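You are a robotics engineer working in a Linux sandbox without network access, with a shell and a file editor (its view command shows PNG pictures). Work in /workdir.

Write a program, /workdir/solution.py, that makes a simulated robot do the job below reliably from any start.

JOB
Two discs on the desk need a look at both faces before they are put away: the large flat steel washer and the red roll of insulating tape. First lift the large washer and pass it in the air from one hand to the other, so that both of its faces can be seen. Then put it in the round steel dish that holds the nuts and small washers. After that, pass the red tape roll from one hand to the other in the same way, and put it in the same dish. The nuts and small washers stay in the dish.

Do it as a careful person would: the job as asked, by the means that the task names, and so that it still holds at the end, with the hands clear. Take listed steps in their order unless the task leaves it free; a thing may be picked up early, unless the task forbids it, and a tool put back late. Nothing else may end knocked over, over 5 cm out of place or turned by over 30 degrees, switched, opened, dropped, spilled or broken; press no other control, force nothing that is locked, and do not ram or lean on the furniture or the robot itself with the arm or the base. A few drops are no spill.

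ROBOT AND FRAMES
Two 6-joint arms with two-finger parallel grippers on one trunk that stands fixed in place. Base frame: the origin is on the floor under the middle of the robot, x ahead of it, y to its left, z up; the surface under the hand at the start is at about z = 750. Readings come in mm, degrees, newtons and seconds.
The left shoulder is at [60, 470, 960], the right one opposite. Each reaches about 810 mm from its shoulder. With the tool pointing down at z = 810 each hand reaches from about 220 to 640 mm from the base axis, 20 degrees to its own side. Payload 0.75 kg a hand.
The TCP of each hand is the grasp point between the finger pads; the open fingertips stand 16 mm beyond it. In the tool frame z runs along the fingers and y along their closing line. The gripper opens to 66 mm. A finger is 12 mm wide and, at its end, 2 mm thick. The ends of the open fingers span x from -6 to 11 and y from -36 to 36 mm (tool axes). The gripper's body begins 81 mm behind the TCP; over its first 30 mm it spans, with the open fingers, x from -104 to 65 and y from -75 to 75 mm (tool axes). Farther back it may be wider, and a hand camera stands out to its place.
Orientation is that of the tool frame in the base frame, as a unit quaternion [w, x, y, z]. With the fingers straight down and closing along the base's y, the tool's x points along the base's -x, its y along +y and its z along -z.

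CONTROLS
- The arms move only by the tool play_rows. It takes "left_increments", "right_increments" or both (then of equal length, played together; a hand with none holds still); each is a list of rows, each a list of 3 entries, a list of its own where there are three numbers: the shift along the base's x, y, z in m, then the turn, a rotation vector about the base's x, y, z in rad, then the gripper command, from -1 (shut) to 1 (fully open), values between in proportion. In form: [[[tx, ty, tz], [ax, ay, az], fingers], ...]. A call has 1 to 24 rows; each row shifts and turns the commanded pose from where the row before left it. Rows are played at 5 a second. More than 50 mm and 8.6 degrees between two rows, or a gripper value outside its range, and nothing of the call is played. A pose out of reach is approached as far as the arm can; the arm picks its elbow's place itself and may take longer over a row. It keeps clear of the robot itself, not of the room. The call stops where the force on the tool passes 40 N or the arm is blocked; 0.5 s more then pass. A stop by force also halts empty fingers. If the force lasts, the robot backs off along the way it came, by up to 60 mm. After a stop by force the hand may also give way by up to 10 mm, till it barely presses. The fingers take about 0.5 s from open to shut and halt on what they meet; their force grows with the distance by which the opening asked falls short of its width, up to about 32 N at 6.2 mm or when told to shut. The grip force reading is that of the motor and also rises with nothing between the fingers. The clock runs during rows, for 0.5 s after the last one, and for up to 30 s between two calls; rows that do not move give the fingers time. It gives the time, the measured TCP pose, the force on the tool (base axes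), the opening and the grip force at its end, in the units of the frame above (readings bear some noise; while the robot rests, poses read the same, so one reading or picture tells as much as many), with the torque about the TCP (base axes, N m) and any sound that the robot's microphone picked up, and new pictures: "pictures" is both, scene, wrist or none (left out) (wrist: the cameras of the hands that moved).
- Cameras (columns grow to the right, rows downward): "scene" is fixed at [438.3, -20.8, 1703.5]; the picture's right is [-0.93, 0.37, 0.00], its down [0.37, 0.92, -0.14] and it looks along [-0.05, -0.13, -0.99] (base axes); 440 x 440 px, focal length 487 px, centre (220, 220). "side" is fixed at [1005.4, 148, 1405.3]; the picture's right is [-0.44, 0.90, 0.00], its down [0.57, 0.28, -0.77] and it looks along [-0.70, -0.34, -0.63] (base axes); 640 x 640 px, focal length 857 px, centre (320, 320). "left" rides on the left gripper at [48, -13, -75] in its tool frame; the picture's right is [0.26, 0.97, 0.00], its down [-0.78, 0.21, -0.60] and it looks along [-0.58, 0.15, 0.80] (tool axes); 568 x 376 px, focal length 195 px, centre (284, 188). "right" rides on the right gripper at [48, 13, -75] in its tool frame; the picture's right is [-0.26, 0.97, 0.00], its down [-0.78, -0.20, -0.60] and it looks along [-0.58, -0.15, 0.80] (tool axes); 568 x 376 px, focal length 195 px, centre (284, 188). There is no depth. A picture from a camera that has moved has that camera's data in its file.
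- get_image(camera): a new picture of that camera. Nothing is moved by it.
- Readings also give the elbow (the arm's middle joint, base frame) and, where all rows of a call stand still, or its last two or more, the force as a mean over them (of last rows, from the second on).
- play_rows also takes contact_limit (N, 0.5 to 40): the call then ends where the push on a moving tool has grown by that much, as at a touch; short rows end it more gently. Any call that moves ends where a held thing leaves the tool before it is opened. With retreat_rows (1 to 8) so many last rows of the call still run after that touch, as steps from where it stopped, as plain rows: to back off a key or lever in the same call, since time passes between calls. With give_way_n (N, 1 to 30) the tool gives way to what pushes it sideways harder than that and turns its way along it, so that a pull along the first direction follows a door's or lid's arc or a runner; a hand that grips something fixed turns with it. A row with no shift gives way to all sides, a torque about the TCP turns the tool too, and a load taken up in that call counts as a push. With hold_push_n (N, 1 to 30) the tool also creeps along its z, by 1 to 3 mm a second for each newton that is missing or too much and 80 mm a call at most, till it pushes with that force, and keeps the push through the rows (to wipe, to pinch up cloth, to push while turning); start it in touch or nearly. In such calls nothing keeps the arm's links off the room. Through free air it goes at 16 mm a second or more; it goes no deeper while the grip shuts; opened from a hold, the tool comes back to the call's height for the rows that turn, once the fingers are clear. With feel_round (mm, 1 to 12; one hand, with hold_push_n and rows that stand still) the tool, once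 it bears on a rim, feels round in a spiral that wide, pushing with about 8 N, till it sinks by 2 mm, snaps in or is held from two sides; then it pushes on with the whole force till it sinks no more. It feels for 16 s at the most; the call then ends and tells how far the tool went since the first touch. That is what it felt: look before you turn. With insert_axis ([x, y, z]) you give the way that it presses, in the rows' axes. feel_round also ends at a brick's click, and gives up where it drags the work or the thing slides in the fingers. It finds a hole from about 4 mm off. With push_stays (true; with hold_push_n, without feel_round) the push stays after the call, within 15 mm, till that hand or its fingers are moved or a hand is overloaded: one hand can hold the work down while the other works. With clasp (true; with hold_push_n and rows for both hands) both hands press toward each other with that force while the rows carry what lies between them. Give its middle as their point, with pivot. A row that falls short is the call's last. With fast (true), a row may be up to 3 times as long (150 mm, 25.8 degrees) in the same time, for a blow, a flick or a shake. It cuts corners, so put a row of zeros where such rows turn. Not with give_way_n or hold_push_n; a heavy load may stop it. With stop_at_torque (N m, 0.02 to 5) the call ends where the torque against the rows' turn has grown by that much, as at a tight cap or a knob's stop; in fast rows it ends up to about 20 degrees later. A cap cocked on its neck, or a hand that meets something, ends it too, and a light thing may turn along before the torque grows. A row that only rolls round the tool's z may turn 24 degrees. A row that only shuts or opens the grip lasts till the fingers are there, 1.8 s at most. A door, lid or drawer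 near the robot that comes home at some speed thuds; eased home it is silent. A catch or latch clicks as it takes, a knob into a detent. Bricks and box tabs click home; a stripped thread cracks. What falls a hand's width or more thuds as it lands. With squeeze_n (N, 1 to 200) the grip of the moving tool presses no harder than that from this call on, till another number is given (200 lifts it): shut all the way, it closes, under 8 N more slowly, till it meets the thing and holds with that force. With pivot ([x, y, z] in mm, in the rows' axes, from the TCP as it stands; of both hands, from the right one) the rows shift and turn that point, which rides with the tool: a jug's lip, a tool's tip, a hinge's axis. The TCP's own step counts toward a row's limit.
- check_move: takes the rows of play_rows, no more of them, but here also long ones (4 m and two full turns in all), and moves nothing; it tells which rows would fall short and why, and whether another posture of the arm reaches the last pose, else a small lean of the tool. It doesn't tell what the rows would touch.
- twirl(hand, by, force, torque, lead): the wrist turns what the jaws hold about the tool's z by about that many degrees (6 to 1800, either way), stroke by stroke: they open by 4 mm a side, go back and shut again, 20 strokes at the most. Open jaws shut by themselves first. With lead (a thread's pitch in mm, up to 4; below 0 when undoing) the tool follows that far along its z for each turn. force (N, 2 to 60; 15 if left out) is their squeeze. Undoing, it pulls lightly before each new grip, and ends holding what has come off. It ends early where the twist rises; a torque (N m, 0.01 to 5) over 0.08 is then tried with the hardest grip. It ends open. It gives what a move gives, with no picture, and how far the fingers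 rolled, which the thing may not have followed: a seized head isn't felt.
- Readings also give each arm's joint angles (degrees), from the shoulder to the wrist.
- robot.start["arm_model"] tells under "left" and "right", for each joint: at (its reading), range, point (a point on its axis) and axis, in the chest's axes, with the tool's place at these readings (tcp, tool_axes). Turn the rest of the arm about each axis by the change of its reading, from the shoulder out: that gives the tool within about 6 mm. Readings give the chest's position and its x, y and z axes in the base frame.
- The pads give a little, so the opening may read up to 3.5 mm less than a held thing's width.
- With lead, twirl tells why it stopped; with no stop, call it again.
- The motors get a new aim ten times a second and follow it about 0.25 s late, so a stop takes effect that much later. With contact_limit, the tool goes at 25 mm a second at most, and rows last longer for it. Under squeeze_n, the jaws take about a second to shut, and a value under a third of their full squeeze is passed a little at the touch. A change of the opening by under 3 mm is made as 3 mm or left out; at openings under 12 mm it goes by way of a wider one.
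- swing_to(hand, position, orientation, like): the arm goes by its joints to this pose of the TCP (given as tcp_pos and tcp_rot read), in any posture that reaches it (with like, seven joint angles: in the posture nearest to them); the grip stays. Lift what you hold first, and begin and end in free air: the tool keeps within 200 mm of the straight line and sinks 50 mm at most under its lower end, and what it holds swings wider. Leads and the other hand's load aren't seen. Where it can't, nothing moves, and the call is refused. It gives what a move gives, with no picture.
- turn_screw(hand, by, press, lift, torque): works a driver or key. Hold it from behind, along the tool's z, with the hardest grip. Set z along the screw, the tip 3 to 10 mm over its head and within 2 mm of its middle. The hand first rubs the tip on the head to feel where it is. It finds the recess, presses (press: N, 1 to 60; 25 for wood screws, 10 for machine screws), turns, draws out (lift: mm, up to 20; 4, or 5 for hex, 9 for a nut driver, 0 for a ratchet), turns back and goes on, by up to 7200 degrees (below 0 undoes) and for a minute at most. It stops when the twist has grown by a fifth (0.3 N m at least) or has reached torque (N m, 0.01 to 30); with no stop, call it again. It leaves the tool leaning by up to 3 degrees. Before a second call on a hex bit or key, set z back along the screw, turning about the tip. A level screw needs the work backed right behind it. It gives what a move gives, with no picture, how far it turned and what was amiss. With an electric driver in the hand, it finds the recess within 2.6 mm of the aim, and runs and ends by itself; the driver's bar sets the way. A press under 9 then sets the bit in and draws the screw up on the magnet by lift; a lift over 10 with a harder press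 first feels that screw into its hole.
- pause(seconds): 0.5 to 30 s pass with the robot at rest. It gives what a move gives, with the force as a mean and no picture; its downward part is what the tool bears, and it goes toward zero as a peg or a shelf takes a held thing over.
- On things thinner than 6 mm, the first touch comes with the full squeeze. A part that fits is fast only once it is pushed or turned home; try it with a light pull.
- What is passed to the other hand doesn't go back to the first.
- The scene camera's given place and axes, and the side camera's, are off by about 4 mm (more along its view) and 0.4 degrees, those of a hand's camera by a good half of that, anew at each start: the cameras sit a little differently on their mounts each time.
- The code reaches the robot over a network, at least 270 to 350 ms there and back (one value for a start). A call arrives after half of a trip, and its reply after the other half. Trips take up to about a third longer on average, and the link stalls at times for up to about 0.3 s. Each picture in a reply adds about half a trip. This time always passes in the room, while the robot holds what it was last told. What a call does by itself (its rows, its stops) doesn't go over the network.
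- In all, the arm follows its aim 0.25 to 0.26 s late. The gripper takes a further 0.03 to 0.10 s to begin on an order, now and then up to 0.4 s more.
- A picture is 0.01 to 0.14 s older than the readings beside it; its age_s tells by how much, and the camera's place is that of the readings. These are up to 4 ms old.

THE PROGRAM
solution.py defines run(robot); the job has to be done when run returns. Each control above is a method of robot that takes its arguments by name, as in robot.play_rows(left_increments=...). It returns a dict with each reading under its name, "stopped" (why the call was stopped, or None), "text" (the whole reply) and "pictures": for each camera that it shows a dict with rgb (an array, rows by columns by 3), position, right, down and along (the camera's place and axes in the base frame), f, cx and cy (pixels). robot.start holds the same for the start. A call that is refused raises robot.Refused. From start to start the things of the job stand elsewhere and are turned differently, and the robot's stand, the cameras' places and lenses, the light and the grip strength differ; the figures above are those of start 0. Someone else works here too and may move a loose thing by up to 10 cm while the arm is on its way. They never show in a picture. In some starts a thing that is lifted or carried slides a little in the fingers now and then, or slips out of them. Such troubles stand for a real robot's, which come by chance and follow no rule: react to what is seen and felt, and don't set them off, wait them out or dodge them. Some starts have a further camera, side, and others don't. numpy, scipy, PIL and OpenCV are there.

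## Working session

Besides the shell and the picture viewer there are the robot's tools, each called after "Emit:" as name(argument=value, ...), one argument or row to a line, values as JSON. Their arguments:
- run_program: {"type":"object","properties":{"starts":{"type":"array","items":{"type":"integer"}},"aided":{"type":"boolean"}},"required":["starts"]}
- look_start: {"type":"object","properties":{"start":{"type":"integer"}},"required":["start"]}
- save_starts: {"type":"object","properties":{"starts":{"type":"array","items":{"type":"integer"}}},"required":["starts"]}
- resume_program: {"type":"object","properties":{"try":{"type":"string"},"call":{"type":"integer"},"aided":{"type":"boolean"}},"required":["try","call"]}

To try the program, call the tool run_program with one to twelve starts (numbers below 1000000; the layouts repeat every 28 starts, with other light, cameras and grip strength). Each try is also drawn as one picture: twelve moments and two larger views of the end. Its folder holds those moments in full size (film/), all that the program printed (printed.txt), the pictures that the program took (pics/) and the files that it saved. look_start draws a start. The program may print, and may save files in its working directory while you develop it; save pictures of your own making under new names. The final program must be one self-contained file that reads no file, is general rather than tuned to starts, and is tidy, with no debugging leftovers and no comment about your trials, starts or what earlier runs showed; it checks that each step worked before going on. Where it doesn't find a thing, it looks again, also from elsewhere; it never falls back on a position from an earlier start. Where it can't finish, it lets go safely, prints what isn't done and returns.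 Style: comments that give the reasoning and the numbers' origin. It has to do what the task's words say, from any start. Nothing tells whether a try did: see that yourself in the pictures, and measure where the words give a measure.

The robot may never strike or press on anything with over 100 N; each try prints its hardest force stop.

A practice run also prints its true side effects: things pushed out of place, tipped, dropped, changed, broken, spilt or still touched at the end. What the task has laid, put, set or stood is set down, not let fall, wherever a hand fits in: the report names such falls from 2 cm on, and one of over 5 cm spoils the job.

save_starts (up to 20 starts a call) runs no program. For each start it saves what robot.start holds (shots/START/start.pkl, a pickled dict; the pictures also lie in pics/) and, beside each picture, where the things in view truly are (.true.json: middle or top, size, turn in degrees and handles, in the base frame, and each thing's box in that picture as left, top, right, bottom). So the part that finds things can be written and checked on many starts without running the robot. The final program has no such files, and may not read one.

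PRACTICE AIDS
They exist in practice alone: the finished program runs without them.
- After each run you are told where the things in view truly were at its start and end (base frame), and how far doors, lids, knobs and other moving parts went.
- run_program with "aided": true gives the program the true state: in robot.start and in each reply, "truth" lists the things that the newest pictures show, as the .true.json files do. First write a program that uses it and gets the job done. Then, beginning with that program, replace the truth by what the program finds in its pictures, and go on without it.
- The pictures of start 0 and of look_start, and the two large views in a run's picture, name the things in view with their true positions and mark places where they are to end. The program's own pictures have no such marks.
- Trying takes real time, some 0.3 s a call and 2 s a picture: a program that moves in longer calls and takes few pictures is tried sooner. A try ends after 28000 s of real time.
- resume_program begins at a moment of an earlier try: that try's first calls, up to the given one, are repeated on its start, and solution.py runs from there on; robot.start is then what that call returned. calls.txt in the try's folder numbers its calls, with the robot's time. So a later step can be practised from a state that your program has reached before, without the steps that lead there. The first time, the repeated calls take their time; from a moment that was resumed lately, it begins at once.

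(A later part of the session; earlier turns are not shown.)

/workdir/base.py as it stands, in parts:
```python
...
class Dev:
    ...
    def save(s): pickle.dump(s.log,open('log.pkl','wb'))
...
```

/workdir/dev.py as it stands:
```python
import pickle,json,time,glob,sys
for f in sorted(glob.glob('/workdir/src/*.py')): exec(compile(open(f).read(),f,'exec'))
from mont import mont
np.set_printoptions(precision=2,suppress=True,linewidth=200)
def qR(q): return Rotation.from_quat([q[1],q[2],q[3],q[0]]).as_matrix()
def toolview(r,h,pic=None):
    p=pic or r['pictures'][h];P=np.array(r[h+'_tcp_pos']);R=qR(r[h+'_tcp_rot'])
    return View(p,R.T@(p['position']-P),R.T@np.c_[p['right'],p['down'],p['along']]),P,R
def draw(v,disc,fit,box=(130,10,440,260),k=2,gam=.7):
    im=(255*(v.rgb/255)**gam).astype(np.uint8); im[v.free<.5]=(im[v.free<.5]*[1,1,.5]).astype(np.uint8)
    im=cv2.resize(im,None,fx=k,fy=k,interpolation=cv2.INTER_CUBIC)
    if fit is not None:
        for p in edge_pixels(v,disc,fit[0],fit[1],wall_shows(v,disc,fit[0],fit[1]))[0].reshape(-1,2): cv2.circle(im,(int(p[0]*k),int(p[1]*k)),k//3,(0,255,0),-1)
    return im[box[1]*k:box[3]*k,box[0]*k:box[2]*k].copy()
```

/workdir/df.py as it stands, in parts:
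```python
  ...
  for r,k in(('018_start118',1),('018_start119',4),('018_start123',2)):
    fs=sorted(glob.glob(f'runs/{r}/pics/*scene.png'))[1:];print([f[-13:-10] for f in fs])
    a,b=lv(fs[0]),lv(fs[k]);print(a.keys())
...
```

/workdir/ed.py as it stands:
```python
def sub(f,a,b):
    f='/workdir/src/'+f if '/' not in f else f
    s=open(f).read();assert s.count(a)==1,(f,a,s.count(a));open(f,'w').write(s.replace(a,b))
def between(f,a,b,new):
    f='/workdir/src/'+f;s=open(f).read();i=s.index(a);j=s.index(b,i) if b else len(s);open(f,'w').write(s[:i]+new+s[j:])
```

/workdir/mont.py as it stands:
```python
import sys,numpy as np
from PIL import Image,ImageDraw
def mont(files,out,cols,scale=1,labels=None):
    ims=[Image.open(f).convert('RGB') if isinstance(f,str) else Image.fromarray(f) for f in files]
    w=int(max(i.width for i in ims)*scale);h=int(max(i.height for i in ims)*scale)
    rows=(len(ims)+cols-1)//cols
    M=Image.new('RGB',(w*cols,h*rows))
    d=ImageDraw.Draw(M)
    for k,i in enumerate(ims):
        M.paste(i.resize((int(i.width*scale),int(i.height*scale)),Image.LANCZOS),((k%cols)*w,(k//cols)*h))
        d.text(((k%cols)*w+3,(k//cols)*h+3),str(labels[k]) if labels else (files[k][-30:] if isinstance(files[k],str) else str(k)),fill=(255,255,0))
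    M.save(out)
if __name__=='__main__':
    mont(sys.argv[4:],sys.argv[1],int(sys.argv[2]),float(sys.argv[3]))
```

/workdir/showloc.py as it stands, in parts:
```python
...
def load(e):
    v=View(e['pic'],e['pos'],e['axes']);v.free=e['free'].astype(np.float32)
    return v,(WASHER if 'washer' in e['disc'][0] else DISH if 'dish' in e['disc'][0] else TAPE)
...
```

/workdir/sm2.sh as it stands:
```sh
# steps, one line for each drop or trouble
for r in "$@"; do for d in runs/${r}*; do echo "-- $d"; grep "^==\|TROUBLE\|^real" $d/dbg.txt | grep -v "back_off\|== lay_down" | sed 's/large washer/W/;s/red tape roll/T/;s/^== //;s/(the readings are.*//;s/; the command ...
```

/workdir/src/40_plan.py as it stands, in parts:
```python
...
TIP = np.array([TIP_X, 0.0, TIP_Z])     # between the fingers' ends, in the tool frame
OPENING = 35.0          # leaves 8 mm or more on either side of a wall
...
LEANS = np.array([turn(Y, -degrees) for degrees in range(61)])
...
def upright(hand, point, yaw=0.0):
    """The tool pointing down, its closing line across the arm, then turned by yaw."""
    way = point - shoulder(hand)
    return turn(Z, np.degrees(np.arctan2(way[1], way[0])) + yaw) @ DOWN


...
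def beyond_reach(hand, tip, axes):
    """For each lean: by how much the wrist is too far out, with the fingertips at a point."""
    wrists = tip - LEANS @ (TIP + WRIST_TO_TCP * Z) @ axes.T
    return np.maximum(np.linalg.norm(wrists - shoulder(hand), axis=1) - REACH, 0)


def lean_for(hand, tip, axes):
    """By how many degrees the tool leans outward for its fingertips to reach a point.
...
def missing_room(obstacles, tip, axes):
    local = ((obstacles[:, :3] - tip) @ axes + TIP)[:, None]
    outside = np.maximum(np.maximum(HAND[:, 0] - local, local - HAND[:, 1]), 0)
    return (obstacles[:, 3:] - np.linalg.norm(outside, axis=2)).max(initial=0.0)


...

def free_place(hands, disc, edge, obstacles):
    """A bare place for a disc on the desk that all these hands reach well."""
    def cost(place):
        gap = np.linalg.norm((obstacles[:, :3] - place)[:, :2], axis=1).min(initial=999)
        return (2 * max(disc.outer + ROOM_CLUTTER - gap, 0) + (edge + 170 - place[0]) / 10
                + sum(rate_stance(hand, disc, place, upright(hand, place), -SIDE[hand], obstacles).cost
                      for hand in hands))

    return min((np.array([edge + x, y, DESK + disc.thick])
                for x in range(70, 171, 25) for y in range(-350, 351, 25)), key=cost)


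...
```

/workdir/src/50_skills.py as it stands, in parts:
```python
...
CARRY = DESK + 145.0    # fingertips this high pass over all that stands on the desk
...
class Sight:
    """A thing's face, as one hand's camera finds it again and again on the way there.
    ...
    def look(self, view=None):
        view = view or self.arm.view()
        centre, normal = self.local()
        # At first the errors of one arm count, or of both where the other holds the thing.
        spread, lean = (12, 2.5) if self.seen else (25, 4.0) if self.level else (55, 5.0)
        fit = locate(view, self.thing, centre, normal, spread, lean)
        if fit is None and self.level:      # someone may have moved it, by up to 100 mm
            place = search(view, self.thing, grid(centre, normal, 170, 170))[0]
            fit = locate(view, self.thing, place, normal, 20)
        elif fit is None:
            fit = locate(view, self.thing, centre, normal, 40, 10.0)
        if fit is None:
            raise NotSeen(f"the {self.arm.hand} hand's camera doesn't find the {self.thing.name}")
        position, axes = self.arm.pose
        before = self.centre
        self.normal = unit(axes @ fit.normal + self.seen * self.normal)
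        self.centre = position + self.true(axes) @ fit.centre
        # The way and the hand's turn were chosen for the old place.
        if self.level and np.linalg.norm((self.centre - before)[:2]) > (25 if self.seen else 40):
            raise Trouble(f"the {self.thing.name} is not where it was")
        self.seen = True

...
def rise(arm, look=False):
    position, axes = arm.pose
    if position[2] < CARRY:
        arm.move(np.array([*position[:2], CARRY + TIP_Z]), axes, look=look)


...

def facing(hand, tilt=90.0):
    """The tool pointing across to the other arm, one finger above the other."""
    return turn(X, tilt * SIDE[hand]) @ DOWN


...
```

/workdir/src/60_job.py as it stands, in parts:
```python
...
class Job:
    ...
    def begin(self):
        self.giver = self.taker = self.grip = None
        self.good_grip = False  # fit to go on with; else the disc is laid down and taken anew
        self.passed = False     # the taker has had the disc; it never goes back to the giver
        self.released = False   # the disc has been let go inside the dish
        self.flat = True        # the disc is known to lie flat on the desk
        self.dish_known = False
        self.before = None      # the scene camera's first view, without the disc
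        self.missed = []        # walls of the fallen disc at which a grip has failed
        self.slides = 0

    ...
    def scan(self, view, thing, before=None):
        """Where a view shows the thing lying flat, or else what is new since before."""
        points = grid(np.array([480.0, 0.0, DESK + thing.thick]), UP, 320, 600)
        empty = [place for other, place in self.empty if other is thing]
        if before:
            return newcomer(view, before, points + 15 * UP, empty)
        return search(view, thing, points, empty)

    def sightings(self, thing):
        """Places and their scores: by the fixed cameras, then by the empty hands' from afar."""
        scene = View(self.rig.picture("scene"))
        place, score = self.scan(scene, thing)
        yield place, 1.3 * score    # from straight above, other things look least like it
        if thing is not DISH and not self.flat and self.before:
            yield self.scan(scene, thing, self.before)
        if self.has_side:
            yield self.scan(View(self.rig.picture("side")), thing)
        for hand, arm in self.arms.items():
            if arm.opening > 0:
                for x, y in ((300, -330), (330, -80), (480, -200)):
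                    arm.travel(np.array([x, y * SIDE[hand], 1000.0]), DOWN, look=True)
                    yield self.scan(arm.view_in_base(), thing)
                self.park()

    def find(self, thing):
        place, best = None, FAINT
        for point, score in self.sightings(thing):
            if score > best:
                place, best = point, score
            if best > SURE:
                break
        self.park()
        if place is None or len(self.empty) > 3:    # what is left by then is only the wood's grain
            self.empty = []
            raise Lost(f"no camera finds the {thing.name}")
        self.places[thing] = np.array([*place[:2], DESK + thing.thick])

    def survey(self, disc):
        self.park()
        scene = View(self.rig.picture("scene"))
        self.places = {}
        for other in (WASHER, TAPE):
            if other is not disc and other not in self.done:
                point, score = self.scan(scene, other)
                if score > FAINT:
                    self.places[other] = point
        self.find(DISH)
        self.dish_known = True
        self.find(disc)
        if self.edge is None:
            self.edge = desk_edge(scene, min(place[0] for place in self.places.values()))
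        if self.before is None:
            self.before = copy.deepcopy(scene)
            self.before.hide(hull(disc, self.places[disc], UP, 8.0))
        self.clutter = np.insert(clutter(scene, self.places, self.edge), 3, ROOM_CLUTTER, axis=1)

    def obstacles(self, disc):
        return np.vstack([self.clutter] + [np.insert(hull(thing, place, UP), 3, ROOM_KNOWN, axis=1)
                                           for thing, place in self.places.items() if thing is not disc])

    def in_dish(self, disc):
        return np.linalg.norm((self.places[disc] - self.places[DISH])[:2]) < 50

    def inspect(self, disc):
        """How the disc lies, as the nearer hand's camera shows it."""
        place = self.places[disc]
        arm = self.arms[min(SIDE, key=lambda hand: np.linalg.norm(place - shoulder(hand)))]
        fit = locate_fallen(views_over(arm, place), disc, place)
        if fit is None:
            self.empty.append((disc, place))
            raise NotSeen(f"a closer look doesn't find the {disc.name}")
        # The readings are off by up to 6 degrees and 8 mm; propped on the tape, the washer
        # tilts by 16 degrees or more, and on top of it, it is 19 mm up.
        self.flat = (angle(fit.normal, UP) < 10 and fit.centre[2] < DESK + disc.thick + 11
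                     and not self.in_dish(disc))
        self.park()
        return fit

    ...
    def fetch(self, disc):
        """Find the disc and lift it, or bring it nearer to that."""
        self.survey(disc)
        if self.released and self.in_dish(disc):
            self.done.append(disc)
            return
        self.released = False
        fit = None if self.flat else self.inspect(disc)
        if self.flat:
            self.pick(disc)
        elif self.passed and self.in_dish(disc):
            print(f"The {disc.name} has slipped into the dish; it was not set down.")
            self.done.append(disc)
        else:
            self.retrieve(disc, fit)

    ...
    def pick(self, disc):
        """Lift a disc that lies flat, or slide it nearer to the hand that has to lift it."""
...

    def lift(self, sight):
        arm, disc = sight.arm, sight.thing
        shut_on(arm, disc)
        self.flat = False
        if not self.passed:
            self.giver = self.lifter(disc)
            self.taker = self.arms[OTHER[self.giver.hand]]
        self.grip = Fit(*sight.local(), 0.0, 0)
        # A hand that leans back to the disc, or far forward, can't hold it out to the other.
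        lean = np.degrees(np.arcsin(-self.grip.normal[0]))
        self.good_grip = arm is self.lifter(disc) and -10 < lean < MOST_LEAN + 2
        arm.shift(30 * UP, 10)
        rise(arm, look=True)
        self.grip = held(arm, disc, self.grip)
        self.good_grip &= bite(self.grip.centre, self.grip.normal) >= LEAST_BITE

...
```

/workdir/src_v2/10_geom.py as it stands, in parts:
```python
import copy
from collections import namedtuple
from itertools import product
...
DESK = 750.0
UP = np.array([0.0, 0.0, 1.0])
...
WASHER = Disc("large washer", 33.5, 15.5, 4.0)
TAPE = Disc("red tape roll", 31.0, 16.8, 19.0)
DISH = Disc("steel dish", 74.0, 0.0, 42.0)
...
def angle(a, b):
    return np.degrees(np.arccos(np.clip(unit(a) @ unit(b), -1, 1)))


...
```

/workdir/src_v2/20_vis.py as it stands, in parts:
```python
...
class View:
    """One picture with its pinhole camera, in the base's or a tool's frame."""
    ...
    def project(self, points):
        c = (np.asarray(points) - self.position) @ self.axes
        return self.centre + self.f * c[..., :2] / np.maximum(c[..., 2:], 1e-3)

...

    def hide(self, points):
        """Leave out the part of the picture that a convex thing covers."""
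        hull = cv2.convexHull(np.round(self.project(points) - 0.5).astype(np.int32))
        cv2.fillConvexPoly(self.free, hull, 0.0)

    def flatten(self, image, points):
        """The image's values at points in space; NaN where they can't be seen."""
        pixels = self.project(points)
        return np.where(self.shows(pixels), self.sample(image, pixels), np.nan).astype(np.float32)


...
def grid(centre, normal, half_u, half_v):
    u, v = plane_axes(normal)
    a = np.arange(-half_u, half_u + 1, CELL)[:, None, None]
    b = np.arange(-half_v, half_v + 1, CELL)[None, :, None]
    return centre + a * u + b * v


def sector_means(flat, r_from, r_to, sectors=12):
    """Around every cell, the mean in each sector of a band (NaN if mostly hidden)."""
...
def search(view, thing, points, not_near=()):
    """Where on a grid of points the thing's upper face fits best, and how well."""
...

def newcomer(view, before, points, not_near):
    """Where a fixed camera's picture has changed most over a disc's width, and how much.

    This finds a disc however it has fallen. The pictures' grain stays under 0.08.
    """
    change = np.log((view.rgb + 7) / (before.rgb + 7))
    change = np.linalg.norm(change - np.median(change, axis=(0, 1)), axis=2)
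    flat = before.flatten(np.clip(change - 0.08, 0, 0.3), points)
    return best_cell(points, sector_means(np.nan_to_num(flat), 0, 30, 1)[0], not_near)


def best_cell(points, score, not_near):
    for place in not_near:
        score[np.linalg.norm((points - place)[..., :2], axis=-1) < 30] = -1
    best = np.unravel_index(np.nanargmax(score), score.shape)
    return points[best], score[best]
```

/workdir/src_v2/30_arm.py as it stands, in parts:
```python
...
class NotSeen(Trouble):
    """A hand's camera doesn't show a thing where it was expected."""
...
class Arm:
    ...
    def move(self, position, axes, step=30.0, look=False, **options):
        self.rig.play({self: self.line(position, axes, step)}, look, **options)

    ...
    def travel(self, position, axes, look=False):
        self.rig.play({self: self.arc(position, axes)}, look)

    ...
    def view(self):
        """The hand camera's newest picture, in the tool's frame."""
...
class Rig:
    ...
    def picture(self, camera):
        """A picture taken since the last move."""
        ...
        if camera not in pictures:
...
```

Emit:
run_program(
  starts=[129,132,135,146],
  aided=true,
)

```text
start 129: the program ran to its end; ended at 162 s after 63 calls; force stops 0; side effects: none; picture: runs/028_start129/film.png
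truly, at the start (base frame, mm): large steel washer middle [447.0, 129.0, 752.0], turned 13.0 degrees; steel parts dish middle [532.0, -50.0, 771.0], turned -54.0 degrees; insulating tape middle [316.0, -128.0, 759.0], turned 27.0 degrees; blue press top middle [381.0, -296.0, 850.0], turned to 0.0 degrees (shut 0.0, open 20.0); gel bottle cap middle [381.0, -296.0, 836.0], turned 154.0 degrees; hand gel bottle middle [381.0, -296.0, 794.0], turned 154.0 degrees; washer middle [502.0, -47.0, 765.0], turned -54.0 degrees; nut middle [533.0, -18.0, 768.0], turned -44.0 degrees; nut middle [556.0, -32.0, 768.0], turned -14.0 degrees; washer middle [524.0, -76.0, 765.0], turned -54.0 degrees; nut middle [562.0, -60.0, 768.0], turned -54.0 degrees; rechargeable battery middle [537.0, 329.0, 778.0], turned 95.0 degrees; rechargeable battery middle [573.0, 329.0, 778.0], turned -16.0 degrees; rechargeable battery middle [537.0, 365.0, 778.0], turned 58.0 degrees; rechargeable battery middle [573.0, 365.0, 778.0], turned -53.0 degrees; battery rack middle [555.0, 365.0, 761.0], turned -90.0 degrees
truly, at the end (base frame, mm): large steel washer middle [511.0, -53.0, 769.0], turned -16.0 degrees; steel parts dish middle [532.0, -50.0, 771.0], turned -54.0 degrees; insulating tape middle [506.0, -36.0, 781.0], turned -20.0 degrees; blue press top middle [381.0, -296.0, 850.0], turned to 0.0 degrees (shut 0.0, open 20.0); gel bottle cap middle [381.0, -296.0, 836.0], turned 154.0 degrees; parts scale middle [430.0, -705.0, 759.0], turned -90.0 degrees; parts scale tare button middle [344.0, -760.0, 769.0], slid to -0.0 (shut 0.0, open 2.0); hand gel bottle middle [381.0, -296.0, 794.0], turned 154.0 degrees; rechargeable battery middle [537.0, 401.0, 778.0], turned 21.0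 degrees; rechargeable battery middle [537.0, 365.0, 778.0], turned 58.0 degrees; rechargeable battery middle [537.0, 329.0, 778.0], turned 95.0 degrees; rechargeable battery middle [573.0, 365.0, 778.0], turned -53.0 degrees; battery rack middle [555.0, 365.0, 761.0], turned -90.0 degrees; rechargeable battery middle [573.0, 329.0, 778.0], turned -16.0 degrees; video adapter middle [652.0, -536.0, 759.0], turned 0.0 degrees; monitor lead plug middle [652.0, -591.0, 758.0], turned 0.0 degrees
truly, parts that move: blue press top turns from 0 (shut) to 20 (open) degrees: 0 at the start, 0 to 0 on the way, 0 at the end; parts scale tare button slides from 0 (shut) to 2 (open) mm: -0 at the start, -0 to -0 on the way, -0 at the end
The large washer was passed and lies in the dish.
The red tape roll was passed and lies in the dish.

start 132: the program ran to its end; ended at 222 s after 93 calls; force stops 0; side effects: none; picture: runs/028_start132/film.png
truly, at the start (base frame, mm): large steel washer middle [322.0, 129.0, 752.0], turned 22.0 degrees; steel parts dish middle [520.0, 75.0, 771.0], turned -90.0 degrees; insulating tape middle [482.0, -119.0, 759.0], turned -148.0 degrees; blue press top middle [381.0, -217.0, 850.0], turned to 0.0 degrees (shut 0.0, open 20.0); gel bottle cap middle [381.0, -217.0, 836.0], turned 154.0 degrees; hand gel bottle middle [381.0, -217.0, 794.0], turned 154.0 degrees; washer middle [498.0, 95.0, 765.0], turned -90.0 degrees; washer middle [498.0, 59.0, 765.0], turned -90.0 degrees; nut middle [538.0, 49.0, 768.0], turned -90.0 degrees; nut middle [540.0, 100.0, 768.0], turned -80.0 degrees; nut middle [550.0, 75.0, 768.0], turned -50.0 degrees; rechargeable battery middle [537.0, 329.0, 778.0], turned 95.0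 degrees; rechargeable battery middle [537.0, 365.0, 778.0], turned 58.0 degrees; rechargeable battery middle [573.0, 329.0, 778.0], turned -16.0 degrees; battery rack middle [555.0, 365.0, 761.0], turned -90.0 degrees; rechargeable battery middle [573.0, 365.0, 778.0], turned -53.0 degrees
truly, at the end (base frame, mm): large steel washer middle [499.0, 68.0, 769.0], turned -25.0 degrees; steel parts dish middle [520.0, 75.0, 771.0], turned -90.0 degrees; insulating tape middle [506.0, 72.0, 780.0], turned 149.0 degrees; parts scale middle [430.0, -705.0, 759.0], turned -90.0 degrees; parts scale tare button middle [344.0, -760.0, 769.0], slid to -0.0 (shut 0.0, open 2.0); blue press top middle [381.0, -217.0, 850.0], turned to 0.0 degrees (shut 0.0, open 20.0); rechargeable battery middle [537.0, 365.0, 778.0], turned 58.0 degrees; gel bottle cap middle [381.0, -217.0, 836.0], turned 154.0 degrees; rechargeable battery middle [537.0, 329.0, 778.0], turned 95.0 degrees; rechargeable battery middle [573.0, 365.0, 778.0], turned -53.0 degrees; battery rack middle [555.0, 365.0, 761.0], turned -90.0 degrees; hand gel bottle middle [381.0, -217.0, 794.0], turned 154.0 degrees; rechargeable battery middle [573.0, 329.0, 778.0], turned -16.0 degrees; video adapter middle [652.0, -535.0, 759.0], turned 0.0 degrees; monitor lead plug middle [652.0, -590.0, 758.0], turned 0.0 degrees
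truly, parts that move: blue press top turns from 0 (shut) to 20 (open) degrees: 0 at the start, 0 to 0 on the way, 0 at the end; test button slides from 0 (shut) to 2 (open) mm: -0 at the start, -0 to -0 on the way, -0 at the end; battery charger lid turns from 0 (shut) to 125 (open) degrees: -0 at the start, -0 to -0 on the way, -0 at the end; battery tester lid turns from 0 (shut) to 125 (open) degrees: -0 at the start, -0 to -0 on the way, -0 at the end; parts scale tare button slides from 0 (shut) to 2 (open) mm: -0 at the start, -0 to -0 on the way, -0 at the end
With the large washer: the right hand's camera doesn't find the dish under it.
With the red tape roll: the steel dish is not where it was.
The large washer was passed and lies in the dish.
The red tape roll was passed and lies in the dish.

start 135: the program ran to its end; ended at 414 s after 135 calls; force stops 0; side effects: big washer was dropped, not set down; large steel washer was let fall 15 cm into its place; picture: runs/028_start135/film.png
truly, at the start (base frame, mm): large steel washer middle [318.0, 100.0, 752.0], turned 37.0 degrees; steel parts dish middle [512.0, -20.0, 771.0], turned -63.0 degrees; insulating tape middle [269.0, -174.0, 759.0], turned 10.0 degrees; washer middle [483.0, -12.0, 765.0], turned -63.0 degrees; nut middle [519.0, 11.0, 768.0], turned -53.0 degrees; washer middle [500.0, -44.0, 765.0], turned -63.0 degrees; nut middle [539.0, -6.0, 768.0], turned -23.0 degrees; nut middle [540.0, -35.0, 768.0], turned -63.0 degrees; blue press top middle [272.0, -343.0, 850.0], turned to 0.0 degrees (shut 0.0, open 20.0); gel bottle cap middle [272.0, -343.0, 836.0], turned 154.0 degrees; rechargeable battery middle [537.0, 329.0, 778.0], turned 95.0 degrees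; rechargeable battery middle [573.0, 329.0, 778.0], turned -16.0 degrees; rechargeable battery middle [537.0, 365.0, 778.0], turned 58.0 degrees; hand gel bottle middle [272.0, -343.0, 794.0], turned 154.0 degrees; battery rack middle [555.0, 365.0, 761.0], turned -90.0 degrees; rechargeable battery middle [573.0, 365.0, 778.0], turned -53.0 degrees
truly, at the end (base frame, mm): large steel washer middle [364.0, 83.0, 784.0], turned -159.0 degrees; steel parts dish middle [512.0, -20.0, 771.0], turned -63.0 degrees; insulating tape middle [269.0, -174.0, 759.0], turned 10.0 degrees; blue press top middle [272.0, -343.0, 850.0], turned to 0.0 degrees (shut 0.0, open 20.0); gel bottle cap middle [272.0, -343.0, 836.0], turned 154.0 degrees; hand gel bottle middle [272.0, -343.0, 794.0], turned 154.0 degrees; parts scale middle [430.0, -705.0, 759.0], turned -90.0 degrees; parts scale tare button middle [344.0, -760.0, 769.0], slid to -0.0 (shut 0.0, open 2.0); circuit board middle [555.0, 545.0, 757.0], turned -90.0 degrees; rechargeable battery middle [537.0, 401.0, 778.0], turned 21.0 degrees; rechargeable battery middle [537.0, 365.0, 778.0], turned 58.0 degrees; rechargeable battery middle [573.0, 401.0, 778.0], turned -90.0 degrees; rechargeable battery middle [537.0, 329.0, 778.0], turned 95.0 degrees; rechargeable battery middle [573.0, 365.0, 778.0], turned -53.0 degrees; battery rack middle [555.0, 365.0, 761.0], turned -90.0 degrees; soldering iron middle [580.0, 713.0, 795.0], turned -155.0 degrees
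truly, parts that move: blue press top turns from 0 (shut) to 20 (open) degrees: 0 at the start, 0 to 0 on the way, 0 at the end; parts scale tare button slides from 0 (shut) to 2 (open) mm: -0 at the start, -0 to -0 on the way, -0 at the end; test button slides from 0 (shut) to 2 (open) mm: -0 at the start, -0 to -0 on the way, -0 at the end; battery charger lid turns from 0 (shut) to 125 (open) degrees: -0 at the start, -0 to -0 on the way, -0 at the end; heat dial turns from -135 (shut) to 135 (open) degrees: -135 at the start, -135 to -135 on the way, -135 at the end; soldering station button slides from 0 (shut) to 2 (open) mm: -0 at the start, -0 to -0 on the way, -0 at the end; battery tester lid turns from 0 (shut) to 125 (open) degrees: -0 at the start, -0 to -0 on the way, -0 at the end
With the large washer: stopped in row 12 (left hand): the held thing left the tool; the commanded pose is now the measured one.
With the large washer: a closer look doesn't find the large washer.
With the large washer: a closer look doesn't find the large washer.
With the large washer: a closer look doesn't find the large washer.
With the large washer: a closer look doesn't find the large washer.
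With the large washer: no camera finds the steel dish.
With the large washer: a closer look doesn't find the large washer.
With the large washer: a closer look doesn't find the large washer.
With the large washer: a closer look doesn't find the large washer.
With the large washer: a closer look doesn't find the large washer.
With the large washer: no camera finds the steel dish.
The large washer is NOT put away.
The red tape roll is NOT put away.

start 146: the program ran to its end; ended at 228 s after 94 calls; force stops 0; side effects: none; picture: runs/028_start146/film.png
truly, at the start (base frame, mm): large steel washer middle [468.0, 169.0, 752.0], turned -48.0 degrees; steel parts dish middle [577.0, -64.0, 771.0], turned -129.0 degrees; insulating tape middle [330.0, -92.0, 759.0], turned 138.0 degrees; blue press top middle [400.0, -343.0, 850.0], turned to 0.0 degrees (shut 0.0, open 20.0); gel bottle cap middle [400.0, -343.0, 836.0], turned 154.0 degrees; hand gel bottle middle [400.0, -343.0, 794.0], turned 154.0 degrees; washer middle [550.0, -63.0, 765.0], turned -129.0 degrees; nut middle [575.0, -96.0, 768.0], turned -129.0 degrees; washer middle [572.0, -35.0, 765.0], turned -129.0 degrees; nut middle [600.0, -83.0, 768.0], turned -89.0 degrees; nut middle [608.0, -57.0, 768.0], turned -119.0 degrees; rechargeable battery middle [587.0, 329.0, 778.0], turned 95.0 degrees; rechargeable battery middle [587.0, 365.0, 778.0], turned 58.0 degrees
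truly, at the end (base frame, mm): large steel washer middle [556.0, -64.0, 771.0], turned 53.0 degrees; steel parts dish middle [577.0, -64.0, 771.0], turned -129.0 degrees; insulating tape middle [552.0, -71.0, 783.0], turned 177.0 degrees; blue press top middle [400.0, -343.0, 850.0], turned to 0.0 degrees (shut 0.0, open 20.0); gel bottle cap middle [400.0, -343.0, 836.0], turned 154.0 degrees; hand gel bottle middle [400.0, -343.0, 794.0], turned 154.0 degrees; parts scale tare button middle [394.0, -760.0, 769.0], slid to -0.0 (shut 0.0, open 2.0); parts scale middle [480.0, -705.0, 759.0], turned -90.0 degrees; rechargeable battery middle [587.0, 401.0, 778.0], turned 21.0 degrees; rechargeable battery middle [587.0, 365.0, 778.0], turned 58.0 degrees; rechargeable battery middle [623.0, 401.0, 778.0], turned -90.0 degrees; rechargeable battery middle [587.0, 329.0, 778.0], turned 95.0 degrees; battery rack middle [605.0, 365.0, 761.0], turned -90.0 degrees; rechargeable battery middle [623.0, 365.0, 778.0], turned -53.0 degrees; rechargeable battery middle [623.0, 329.0, 778.0], turned -16.0 degrees
truly, parts that move: blue press top turns from 0 (shut) to 20 (open) degrees: 0 at the start, 0 to 0 on the way, 0 at the end; parts scale tare button slides from 0 (shut) to 2 (open) mm: -0 at the start, -0 to -0 on the way, -0 at the end
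With the large washer: the right hand's camera doesn't find the dish under it.
With the large washer: stopped in row 8 (right hand): the held thing left the tool; the commanded pose is now the measured one.
With the red tape roll: the right hand's camera doesn't find the dish under it.
The large washer was passed and lies in the dish.
The red tape roll was passed and lies in the dish.
```

```bash
cd /workdir && grep -B4 -A34 "left the tool" runs/028_start135/dbg.txt | grep -v "^    at\|  loc" | sed 's/  */ /g' | cut -c1-150; ls runs/028_start135/pics | head -40 | tr '\n' ' '; bash sm2.sh 028_start146 028_start132 | cut -c1-700
```

```text
 mo l t23 [297.6 84.6 911. ] err [ 3.5 -4.3 1.4] [-0.6 -0.1 -0.2] F [-1 0 -9] w 18.5 q [59 23 87 -1 69 4] tilt 2
== pass_on large washer t23
 tr l t27 [402.7 66. 983.1] err [ 1.1 -2.4 -3.6] [0.9 0.1 0.9] F [ 6 -6 4] w 0.0 q [42 22 80 25 60 34] tilt 29
!! TROUBLE stopped in row 12 (left hand): the held thing left the tool; the commanded pose is now the measured one | 
== back_off t27
 fingers l 35.0 -> 35.0 gf 0.0 moved [-0.6 0.5 0. ] F [-7.4, 6.1, -3.9]
 mo l t31 [ 403.3 79.2 1037.6] err [ 2.7 -0.7 -4.5] [0.2 0.1 0.1] F [ 0 -1 -8] w 35.0 q [40 19 74 24 69 36] tilt 29
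== fetch large washer t35
 search e roll 440 [ 266. -172. 769.] 0.159
 search l dish 440 [510. -16. 792.] 0.168
 search washer 440 [554. 594. 754.] 0.045
 newcomer [370. 84. 769.] 0.106
 search washer 640 [684. -76. 754.] 0.006
 tr l t41 [ 300. 330. 1000.] err [ 1.7 -0.2 -4.4] [ 0.7 0.3 -0.1] F [2 0 6] w 35.0 q [ 30 -13 117 0 77 30] tilt 1
 search washer 376 [560. 334. 754.] 0.022
 tr l t44 [ 330. 80. 1000.] err [ 1. 0. -3.5] [ 0.8 0. -0.1] F [-12 16 -6] w 35.0 q [55 24 68 0 88 55] tilt 1
 search washer 376 [654. 250. 754.] 0.002
 tr l t47 [ 480. 200. 1000.] err [-1. -0.5 -1.3] [-0.3 0.3 0.2] F [-18 10 -6] w 35.0 q [33 29 59 0 92 33] tilt 0
 search washer 376 [548. 338. 754.] 0.074
 tr r t53 [ 300. -330. 1000.] err [ 3.2 -1.4 -6.3] [-0.7 1. -0.1] F [2 0 6] w 66.0 q [ 30 -12 116 0 77 30] tilt 1
 search washer 376 [454. 36. 754.] 0.008
 tr r t56 [ 330. -80. 1000.] err [ 1.7 -1.2 -3.9] [-0.6 0. 0.2] F [-11 -18 -7] w 66.0 q [55 24 69 0 88 55] tilt 1
 search washer 376 [ 752. -422. 754.] 0.013
 tr r t59 [ 480. -200. 1000.] err [-3.1 3.1 -0.8] [ 0.6 0.3 -0.2] F [-20 -12 -8] w 66.0 q [33 29 59 1 91 33] tilt 1
 search washer 376 [ 740. -428. 754.] 0.018
== truth [364.0, 83.0, 784.0] tilt 90 dish [510. -16.]
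 tr l t67 [327.1 49.6 895. ] err [ 2.8 6.6 -9.6] [0.6 0.4 0. ] F [-9 16 1] w 66.0 q [57 33 76 0 72 6] tilt 1
 tr l t69 [412.9 118.4 895. ] err [-3.7 -1.9 -2.3] [ 0.5 0.3 -0.1] F [ 0 -1 -9] w 66.0 q [45 33 74 0 74 -6] tilt 1
== fallen 5 [370. 84. 754.] -> None 6s
!! TROUBLE a closer look doesn't find the large washer | 
== back_off t69
 fingers l 66.0 -> 66.0 gf 0.1 moved [ 1.4 -0.3 3.3] F [5.7, -6.4, -4.2]
 mo l t79 [410.5 116.1 956. ] err [ 1.5 -1.2 -3.2] [0.3 0.4 0. ] F [ 0 1 -9] w 66.0 q [45 31 66 0 84 -6] tilt 1
== fetch large washer t83
 search e roll 440 [ 266. -172. 769.] 0.157
 search l dish 440 [510. -16. 792.] 0.167
 search washer 440 [554. 594. 754.] 0.046
 newcomer [370. 114. 769.] 0.067
000_left.json 000_left.png 000_right.json 000_right.png 000_scene.json 000_scene.png 000_side.json 000_side.png 002_scene.json 002_scene.png 003_left.json 003_left.png 005_left.json 005_left.png 006_left.json 006_left.png 009_left.json 009_left.png 013_left.json 013_left.png 020_scene.json 020_scene.png 021_side.json 021_side.png 022_left.json 022_left.png 024_left.json 024_left.png 025_left.json 025_left.png 028_right.json 028_right.png 030_right.json 030_right.png 031_right.json 031_right.png 034_left.json 034_left.png 036_left.json 036_left.png -- runs/028_start146
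fetch W t0;pass_on W t23;stow W t51
 DROP belief [22 -37 0 ]
 !! the right hand's camera doesn't find the dish under it;stow W t72
 !! stopped in row 8 (right hand): the held thing left the tool;fetch W t82;truth [554, -287, 752] tilt 180 dish [582 -68];fallen 24 [560 -292 754] -> [548 -289 754] [1 -0] tilt 1 1 0s;stow W t109;indish True;fetch T t126;pass_on T t148;stow T t178
 DROP belief [34 53 0 ]
 !! the right hand's camera doesn't find the dish under it;stow T t199;indish True;real 256;
-- runs/028_start132
fetch W t0;set_aside W t22;fetch W t36;pass_on W t58;stow W t86
 DROP belief [-50 -50 0 ]
 !! the right hand's camera doesn't find the dish under it;stow W t108;indish True;fetch T t132;pass_on T t153;stow T t181
 DROP belief [-43 -29 0 ]
 !! the steel dish is not where it was;stow T t195;indish True;real 254;
```

```bash
cd /workdir && python3 - <<'E'
from PIL import Image
d='runs/028_start135/pics/'
a=Image.open(d+'020_scene.png');b=Image.open(d+'021_side.png');c=Image.open(d+'034_left.png');e=Image.open(d+'036_left.png')
W=Image.new('RGB',(1136,376+376))
W.paste(a.crop((90,110,278,298)).resize((376,376),Image.BICUBIC),(0,0));W.paste(b.resize((376,376)),(380,0));W.paste(c,(0,376));W.paste(e,(568,376));W.save('v/a.png')
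E
```

```text
(no output)
```

View /workdir/v/a.png

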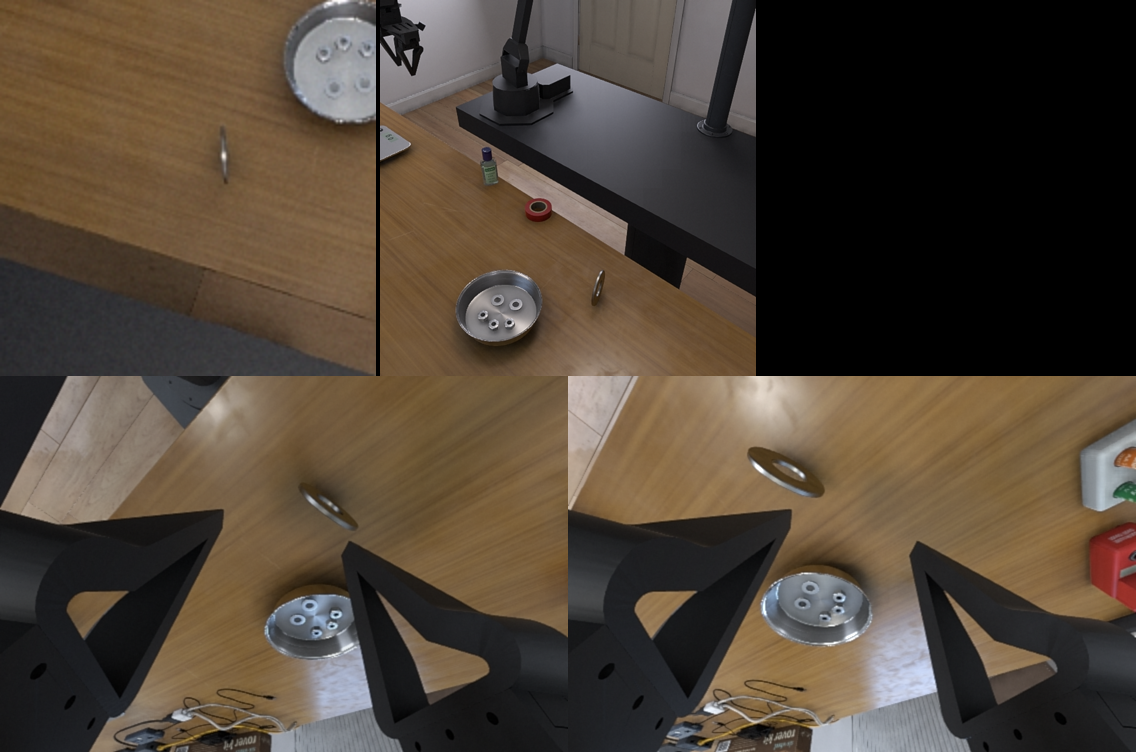

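```bash
cd /workdir && cat > st1.py <<'E'
exec(open('/workdir/dev.py').read())
from PIL import Image
def pic(f):
    j=json.load(open(f[:-4]+'.json'));j=j.get('camera',j) if isinstance(j.get('camera'),dict) else j
    return dict(j,rgb=np.array(Image.open(f).convert('RGB')))
print(list(json.load(open('runs/028_start135/pics/020_scene.json')).keys()))
st=pickle.load(open('shots/0/start.pkl','rb'));print([j['range'] for j in st['arm_model']['left']['joints']] if 'joints' in st['arm_model']['left'] else st['arm_model']['left'])
E
python3 st1.py; ls runs/024_start128/pics | grep "scene.png" | tr '\n' ' '; grep -n "== truth\|newcomer\|^== fetch red\|search e roll 440" runs/024_start128/dbg.txt | sed -n '4,16p' | cut -c1-110; cat runs/028_start135/pics/020_scene.json | tr -d ' \n' | cut -c1-400; echo; sed -n 14,22p runs/028_start135/calls.txt | cut -c1-120; cat e3.py
```

```text
['position', 'right', 'down', 'along', 'f', 'cx', 'cy', 'age_s']
{'at': [62.51, 30.96, 0.0, 47.16, 0.16, 102.71, 62.36], 'range': [[-175.0, 175.0], [-104.0, 70.0], [0.0, 0.0], [2.0, 178.0], [-175.0, 175.0], [-105.0, 126.0], [-175.0, 175.0]], 'point': [[60.0, 470.0, -48.0], [60.0, 470.0, 0.0], [60.0, 470.0, 0.0], [154.8, 287.8, 226.6], [245.2, 114.2, 267.8], [290.3, 27.4, 288.3], [289.4, 28.6, 183.6]], 'axis': [[0.0, 0.0, -1.0], [0.8871, 0.4616, 0.0], [0.0, 0.0, 0.0], [0.8871, 0.4616, 0.0], [-0.4517, 0.8681, -0.2058], [0.8873, 0.4611, -0.0028], [0.0092, -0.0116, 0.9999]], 'slides': [False, False, False, False, False, False, False], 'tcp': [288.6, 29.7, 88.6], 'tool_axes': [[-1.0, 0.0023, 0.0084], [0.0024, 0.9999, 0.0116], [-0.0084, 0.0116, -0.9999]]}
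000_scene.png 002_scene.png 023_scene.png 050_scene.png 069_scene.png 112_scene.png 127_scene.png 145_scene.png 152_scene.png 159_scene.png 166_scene.png 173_scene.png 179_scene.png 185_scene.png 191_scene.png 197_scene.png 203_scene.png 209_scene.png 215_scene.png 221_scene.png 227_scene.png 233_scene.png 239_scene.png 255_scene.png 271_scene.png 287_scene.png 303_scene.png 70:  search e roll 440 [ 454. -164.  769.] 0.205
100:  search e roll 440 [ 454. -164.  769.] 0.207
103:== truth [411.0, 14.0, 752.0] tilt 0 dish [566. -22.]
166:== fetch red tape roll t209
168:  search e roll 440 [ 454. -164.  769.] 0.205
194:== fetch red tape roll t244
196:  search e roll 440 [ 282. -268.  769.] 0.189
197:== truth [278.0, -276.0, 759.0] tilt 180 dish [566. -22.]
226:== fetch red tape roll t283
228:  search e roll 440 [172.  18. 769.] 0.003
229:  newcomer [ 454. -250.  784.] 0.283
230:== truth [446.0, -271.0, 781.0] tilt 90 dish [566. -22.]
238:== fetch red tape roll t300
{"position":[127.3,-29.9,1704.7],"right":[0.3015,-0.9535,0.0],"down":[-0.9354,-0.2958,-0.1939],"along":[0.1849,0.0585,-0.981],"f":423.4,"cx":220.0,"cy":220.0,"age_s":0.071}

14 35.1 s play_rows
15 35.5 s get_image
16 37.8 s get_image
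17 40.9 s play_rows
18 44.0 s play_rows
19 46.8 s play_rows
20 50.6 s play_rows
21 53.1 s play_rows
22 56.3 s play_rows


import pickle, json
from PIL import Image
def _pic(f):
    j=json.load(open(f+'.json'));j['rgb']=np.array(Image.open(f+'.png').convert('RGB'));return j
def run(robot):
    class F: pass
    f=F();D='/workdir/runs/018_start118/pics/'
    st=pickle.load(open('/workdir/shots/118/start.pkl','rb'));f.start=st
    job=Job(f);job.rig.robot=robot;job.rig.reply=robot.start
    job.arms['left'].opening=32;job.arms['right'].opening=35
    b=job.begin
    def begin():
        b();job.passed=True;job.giver=job.arms['left'];job.taker=job.arms['right'];job.flat=False
        job.before=View(_pic(D+'002_scene'));job.before.hide(hull(WASHER,np.array([468,162,754.]),UP,8))
    job.begin=begin
    print(job.put_away(WASHER));job.park()
```

```bash
cd /workdir && python3 - <<'E'
from ed import *
sub('10_geom.py','import copy\n','')
sub('20_vis.py','''    def hide(self, points):
        """Leave out the part of the picture that a convex thing covers."""
        hull = cv2.convexHull(np.round(self.project(points) - 0.5).astype(np.int32))
        cv2.fillConvexPoly(self.free, hull, 0.0)
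''','''    def covered(self, points):
        """The part of the picture that a convex thing covers."""
        outline = cv2.convexHull(np.round(self.project(points) - 0.5).astype(np.int32))
        return cv2.fillConvexPoly(np.zeros(self.free.shape, np.uint8), outline, 1)

    def hide(self, points):
        self.free[self.covered(points) > 0] = 0.0

    def without(self, points):
        """The picture with a convex thing painted over in the colours round it."""
        return cv2.inpaint(self.rgb.round().astype(np.uint8), self.covered(points), 3, cv2.INPAINT_TELEA)
''')
between('20_vis.py','def newcomer(','def best_cell(','''def change(view, before, points):
    """How much a fixed camera's picture has changed at these points; its grain stays under 0.08."""
    ratio = np.log((view.rgb + 7.0) / (before + 7.0))
    size = np.linalg.norm(ratio - np.median(ratio, axis=(0, 1)), axis=2)
    return np.nan_to_num(view.flatten(np.clip(size - 0.08, 0, 0.3), points))


def newcomer(view, before, points, not_near):
    """Where the change is greatest over a disc's width: this finds it however it has fallen."""
    return best_cell(points, sector_means(change(view, before, points), 0, 30, 1)[0], not_near)


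def standing(view, before, disc, place):
    """The centre and axis of a disc on its edge, which is a bar from above; else None."""
    points = grid(np.array([*place[:2], DESK + disc.outer]), UP, 50, 50)
    weights = change(view, before, points).ravel() ** 2 + 1e-9      # squared, to drop its shadow
    points = points.reshape(-1, 3)
    variances, axes = np.linalg.eigh(np.cov(points[:, :2].T, aweights=weights))
    if variances[1] < 1.4 * variances[0]:
        return None
    return np.average(points, axis=0, weights=weights), np.array([*axes[:, 0], 0.0])


''')
sub('60_job.py','''            self.before = copy.deepcopy(scene)
            self.before.hide(hull(disc, self.places[disc], UP, 8.0))
''','''            self.before = scene.without(hull(disc, self.places[disc], UP, 12.0))
''')
sub('60_job.py','not self.flat and self.before:','not self.flat and self.before is not None:')
sub('60_job.py','''        if before:
''','''        if before is not None:
''')
sub('60_job.py',"# the scene camera's first view, without the disc","# the scene camera's first picture, without the disc")
E
cat > st1.py <<'E'
exec(open('/workdir/dev.py').read())
from PIL import Image
def pic(f): return dict(json.load(open(f+'.json')),rgb=np.array(Image.open(f+'.png').convert('RGB')))
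ims=[]
for d,b,n,disc,tr in (('028_start135','002','020',WASHER,(364,83)),('024_start128','112','145',TAPE,(446,-271)),('024_start128','112','303',TAPE,(417,-335)),('024_start128','112','127',TAPE,(278,-276)),('027_start170','002',None,WASHER,(435,-209))):
    D=f'runs/{d}/pics/'
    if n is None: n=sorted(f[-13:-10] for f in glob.glob(D+'*scene.png'))[4]
    B=View(pic(D+b+'_scene'));V=View(pic(D+n+'_scene'));P=grid(np.array([480.,0,DESK+disc.thick]),UP,320,600)
    c=search(B,disc,P)[0];bef=B.without(hull(disc,c,UP,12.));pl,sc=newcomer(V,bef,P+15*UP,[])
    G=grid(np.array([*pl[:2],DESK+disc.outer]),UP,50,50);w=change(V,bef,G);pts=G.reshape(-1,3)
    print(d,tr,pl,round(sc,3),standing(V,bef,disc,pl),np.sqrt(np.linalg.eigh(np.cov(pts[:,:2].T,aweights=w.ravel()**2))[0]))
    ims.append(cv2.resize(np.dstack([V.flatten(V.rgb[...,k],G) for k in range(3)]).astype(np.uint8),(204,204)));ims.append(cv2.resize(np.dstack([w*850]*3).astype(np.uint8),(204,204)))
Image.fromarray(np.vstack([np.hstack(ims[::2]),np.hstack(ims[1::2])])).save('v/a.png')
E
python3 st1.py
```

```text
028_start135 (364, 83) [350.  86. 769.] 0.156 (array([349.99,  86.23, 783.5 ]), array([ 0.23, -0.97,  0.  ])) [10.36 18.7 ]
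024_start128 (446, -271) [ 454. -250.  784.] 0.283 (array([ 452.97, -252.58,  781.  ]), array([-0.82,  0.57,  0.  ])) [14.19 21.15]
024_start128 (417, -335) [ 368. -344.  784.] 0.288 (array([ 373.67, -344.67,  781.  ]), array([-0.75,  0.66,  0.  ])) [17.01 30.97]
024_start128 (278, -276) [ 294. -260.  784.] 0.291 None [19.96 20.41]
027_start170 (435, -209) [ 436. -210.  769.] 0.255 None [17.4  18.13]/workdir/st1.py:12: RuntimeWarning: invalid value encountered in cast
  ims.append(cv2.resize(np.dstack([V.flatten(V.rgb[...,k],G) for k in range(3)]).astype(np.uint8),(204,204)));ims.append(cv2.resize(np.dstack([w*850]*3).astype(np.uint8),(204,204)))
```

View /workdir/v/a.png

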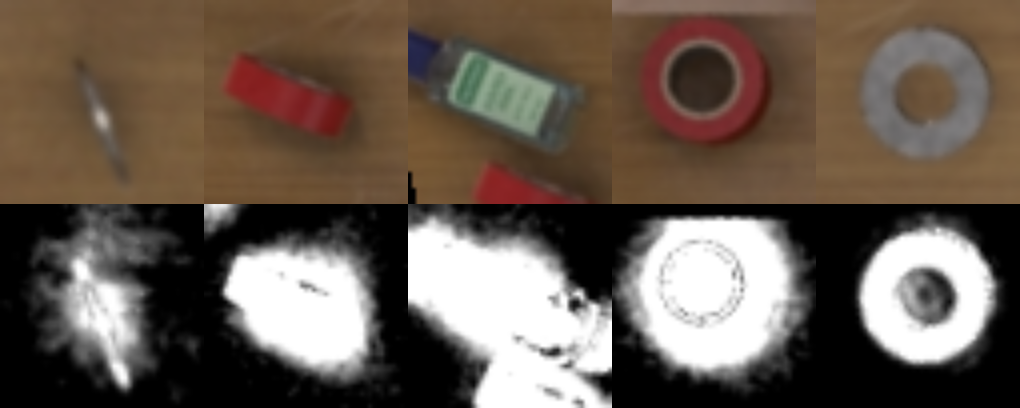

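```bash
cd /workdir && python3 - <<'E'
from ed import *
between('20_vis.py','def change(','def best_cell(','''def change(view, before, points):
    """How much a fixed camera's picture has changed at these points."""
    ratio = np.log((view.rgb + 7.0) / (before + 7.0))
    size = np.linalg.norm(ratio - np.median(ratio, axis=(0, 1)), axis=2)
    return np.nan_to_num(view.flatten(size, points))


def newcomer(view, before, points, not_near):
    """Where the change is greatest over a disc's width: this finds it however it has fallen.

    The pictures' grain stays under 0.08.
    """
    flat = np.clip(change(view, before, points) - 0.08, 0, 0.3)
    return best_cell(points, sector_means(flat, 0, 30, 1)[0], not_near)


def standing(view, before, disc, place):
    """The centre and axis of a disc on its edge near a place, or None.

    From above it is a bar, so the change is steepest across its long sides; its shadow is soft.
    """
    points = grid(np.array([*place[:2], DESK + disc.outer]), UP, 44, 44)
    slopes = np.array(np.gradient(change(view, before, points))).reshape(2, -1)
    strengths, axes = np.linalg.eigh(slopes @ slopes.T)
    if strengths[1] <= 1.5 * strengths[0]:
        return None
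    centre = np.average(points.reshape(-1, 3), axis=0, weights=(slopes ** 2).sum(0))
    return centre, np.array([*axes[:, 1], 0.0])


''')
sub('40_plan.py','def free_place(','''def topple_stance(hand, disc, centre, normal, edge, obstacles):
    """How to push over a standing disc, from the face with this normal: (cost, axes)."""
    axes = np.column_stack([normal, np.cross(normal, UP), -UP])
    end, landing = centre - 25 * normal, centre - (disc.outer + disc.thick / 2) * normal
    lean = lean_for(hand, end, axes)
    yaw = angle(normal, upright(hand, centre)[:, 0])    # the last joint ends at 175
    gap = np.linalg.norm((obstacles[:, :3] - landing)[:, :2], axis=1).min() - disc.outer
    cost = (lean + 5 * beyond_reach(hand, end, axes)[lean] + yaw / 10 + 10 * max(yaw - 140, 0)
            + 3 * missing_room(obstacles, centre + 45 * normal, axes @ LEANS[lean])
            + 2 * max(20 - gap, 0) + 5 * max(edge + 25 - landing[0], 0))
    return cost, axes @ LEANS[lean]


def free_place(''')
sub('50_skills.py','def facing(','''def topple(arm, disc, centre, normal, axes):
    """Lay a standing disc flat: both fingers push on its wall, 12 mm over its middle.

    The tape tips at 17 degrees, which is 13 mm there; the rest of the push covers the errors.
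    """
    sight = Sight(arm, disc, centre + disc.thick / 2 * normal, normal)

    def pose(before_face, height):
        return sight.centre + before_face * normal + height * UP - axes @ TIP, axes

    arm.opening = OPENING
    arm.travel(*pose(45, CARRY - centre[2]))
    arm.move(*pose(45, 50), look=True)
    sight.look()
    arm.move(*pose(25, 12), 15)
    arm.move(*pose(-25, 12), 8)
    rise(arm)


def facing(''')
sub('60_job.py','''        """How the disc lies, as the nearer hand's camera shows it."""''','''        """How the disc lies, as the nearer hand's camera shows it; None if it doesn't."""''')
sub('60_job.py','''        if fit is None:
            self.empty.append((disc, place))
            raise NotSeen(f"a closer look doesn't find the {disc.name}")
''','')
sub('60_job.py','''        self.flat = (angle(fit.normal, UP) < 10 and fit.centre[2] < DESK + disc.thick + 11
                     and not self.in_dish(disc))
''','''        self.flat = (fit is not None and angle(fit.normal, UP) < 10
                     and fit.centre[2] < DESK + disc.thick + 11 and not self.in_dish(disc))
''')
sub('60_job.py','''            self.pick(disc)
        elif self.passed and self.in_dish(disc):
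''','''            self.pick(disc)
        elif fit is None:
            self.lay_flat(disc)
        elif self.passed and self.in_dish(disc):
''')
sub('60_job.py','    def lift(self, sight):','''    def lay_flat(self, disc):
        """A disc that isn't seen lying may have come to stand on its edge."""
        place = self.places[disc]
        self.empty.append((disc, place))
        found = standing(View(self.rig.picture("scene")), self.before, disc, place)
        if found is None or self.in_dish(disc):
            raise NotSeen(f"a closer look doesn't find the {disc.name}")
        centre, axis = found
        options = [(*topple_stance(hand, disc, centre, normal, self.edge, self.obstacles(disc)), hand, normal)
                   for hand in SIDE for normal in (axis, -axis)]
        cost, axes, hand, normal = min(options, key=lambda option: option[0])
        if cost > 130:
            raise NotSeen(f"no hand gets at what may be the {disc.name}, standing on its edge")
        topple(self.arms[hand], disc, centre, normal, axes)
        self.empty = []

    def lift(self, sight):''')
sub('60_job.py','''        if place is None or len(self.empty) > 3:    # what is left by then is only the wood's grain
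''','''        # After four places in vain, what is left is only the wood's grain.
        if place is None or (thing is not DISH and len(self.empty) > 3):
''')
E
sed -i 's/,np.sqrt(np.linalg.eigh(np.cov(pts\[:,:2\].T,aweights=w.ravel()\*\*2))\[0\]))/,np.linalg.eigh(np.cov(np.array(np.gradient(w)).reshape(2,-1)))[0]*1e3)/' st1.py; python3 st1.py 2>&1 | grep -v "Warn\|ims.app"; bash fin.sh; sed -n 6,15p runs/028_start135/calls.txt | tr '\n' ';'
```

```text
028_start135 (364, 83) [350.  86. 769.] 0.158 (array([354.82,  85.63, 783.5 ]), array([-0.45,  0.89,  0.  ])) [0.58 1.41]
024_start128 (446, -271) [ 454. -250.  784.] 0.284 None [3.02 3.48]
024_start128 (417, -335) [ 368. -344.  784.] 0.29 None [7.75 9.4 ]
024_start128 (278, -276) [ 294. -262.  784.] 0.297 (array([ 290.51, -251.87,  781.  ]), array([0.55, 0.83, 0.  ])) [ 6.13 13.58]
027_start170 (435, -209) [ 434. -210.  769.] 0.257 None [1.84 2.13]
unused ['_', '__init__', 'run']
undefined set() lines 1617 longest 110
6 15.7 s play_rows;7 17.8 s play_rows;8 19.9 s play_rows;9 21.6 s play_rows;10 23.4 s play_rows;11 27.4 s play_rows;12 29.1 s play_rows;13 31.3 s play_rows;14 35.1 s play_rows;15 35.5 s get_image;
```

```bash
cd /workdir && sed -i 's/np.dstack(\[w\*850\]\*3)/np.dstack([w*255\/w.max()]*3)/' st1.py && python3 st1.py >/dev/null 2>&1
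```

```text
(no output)
```

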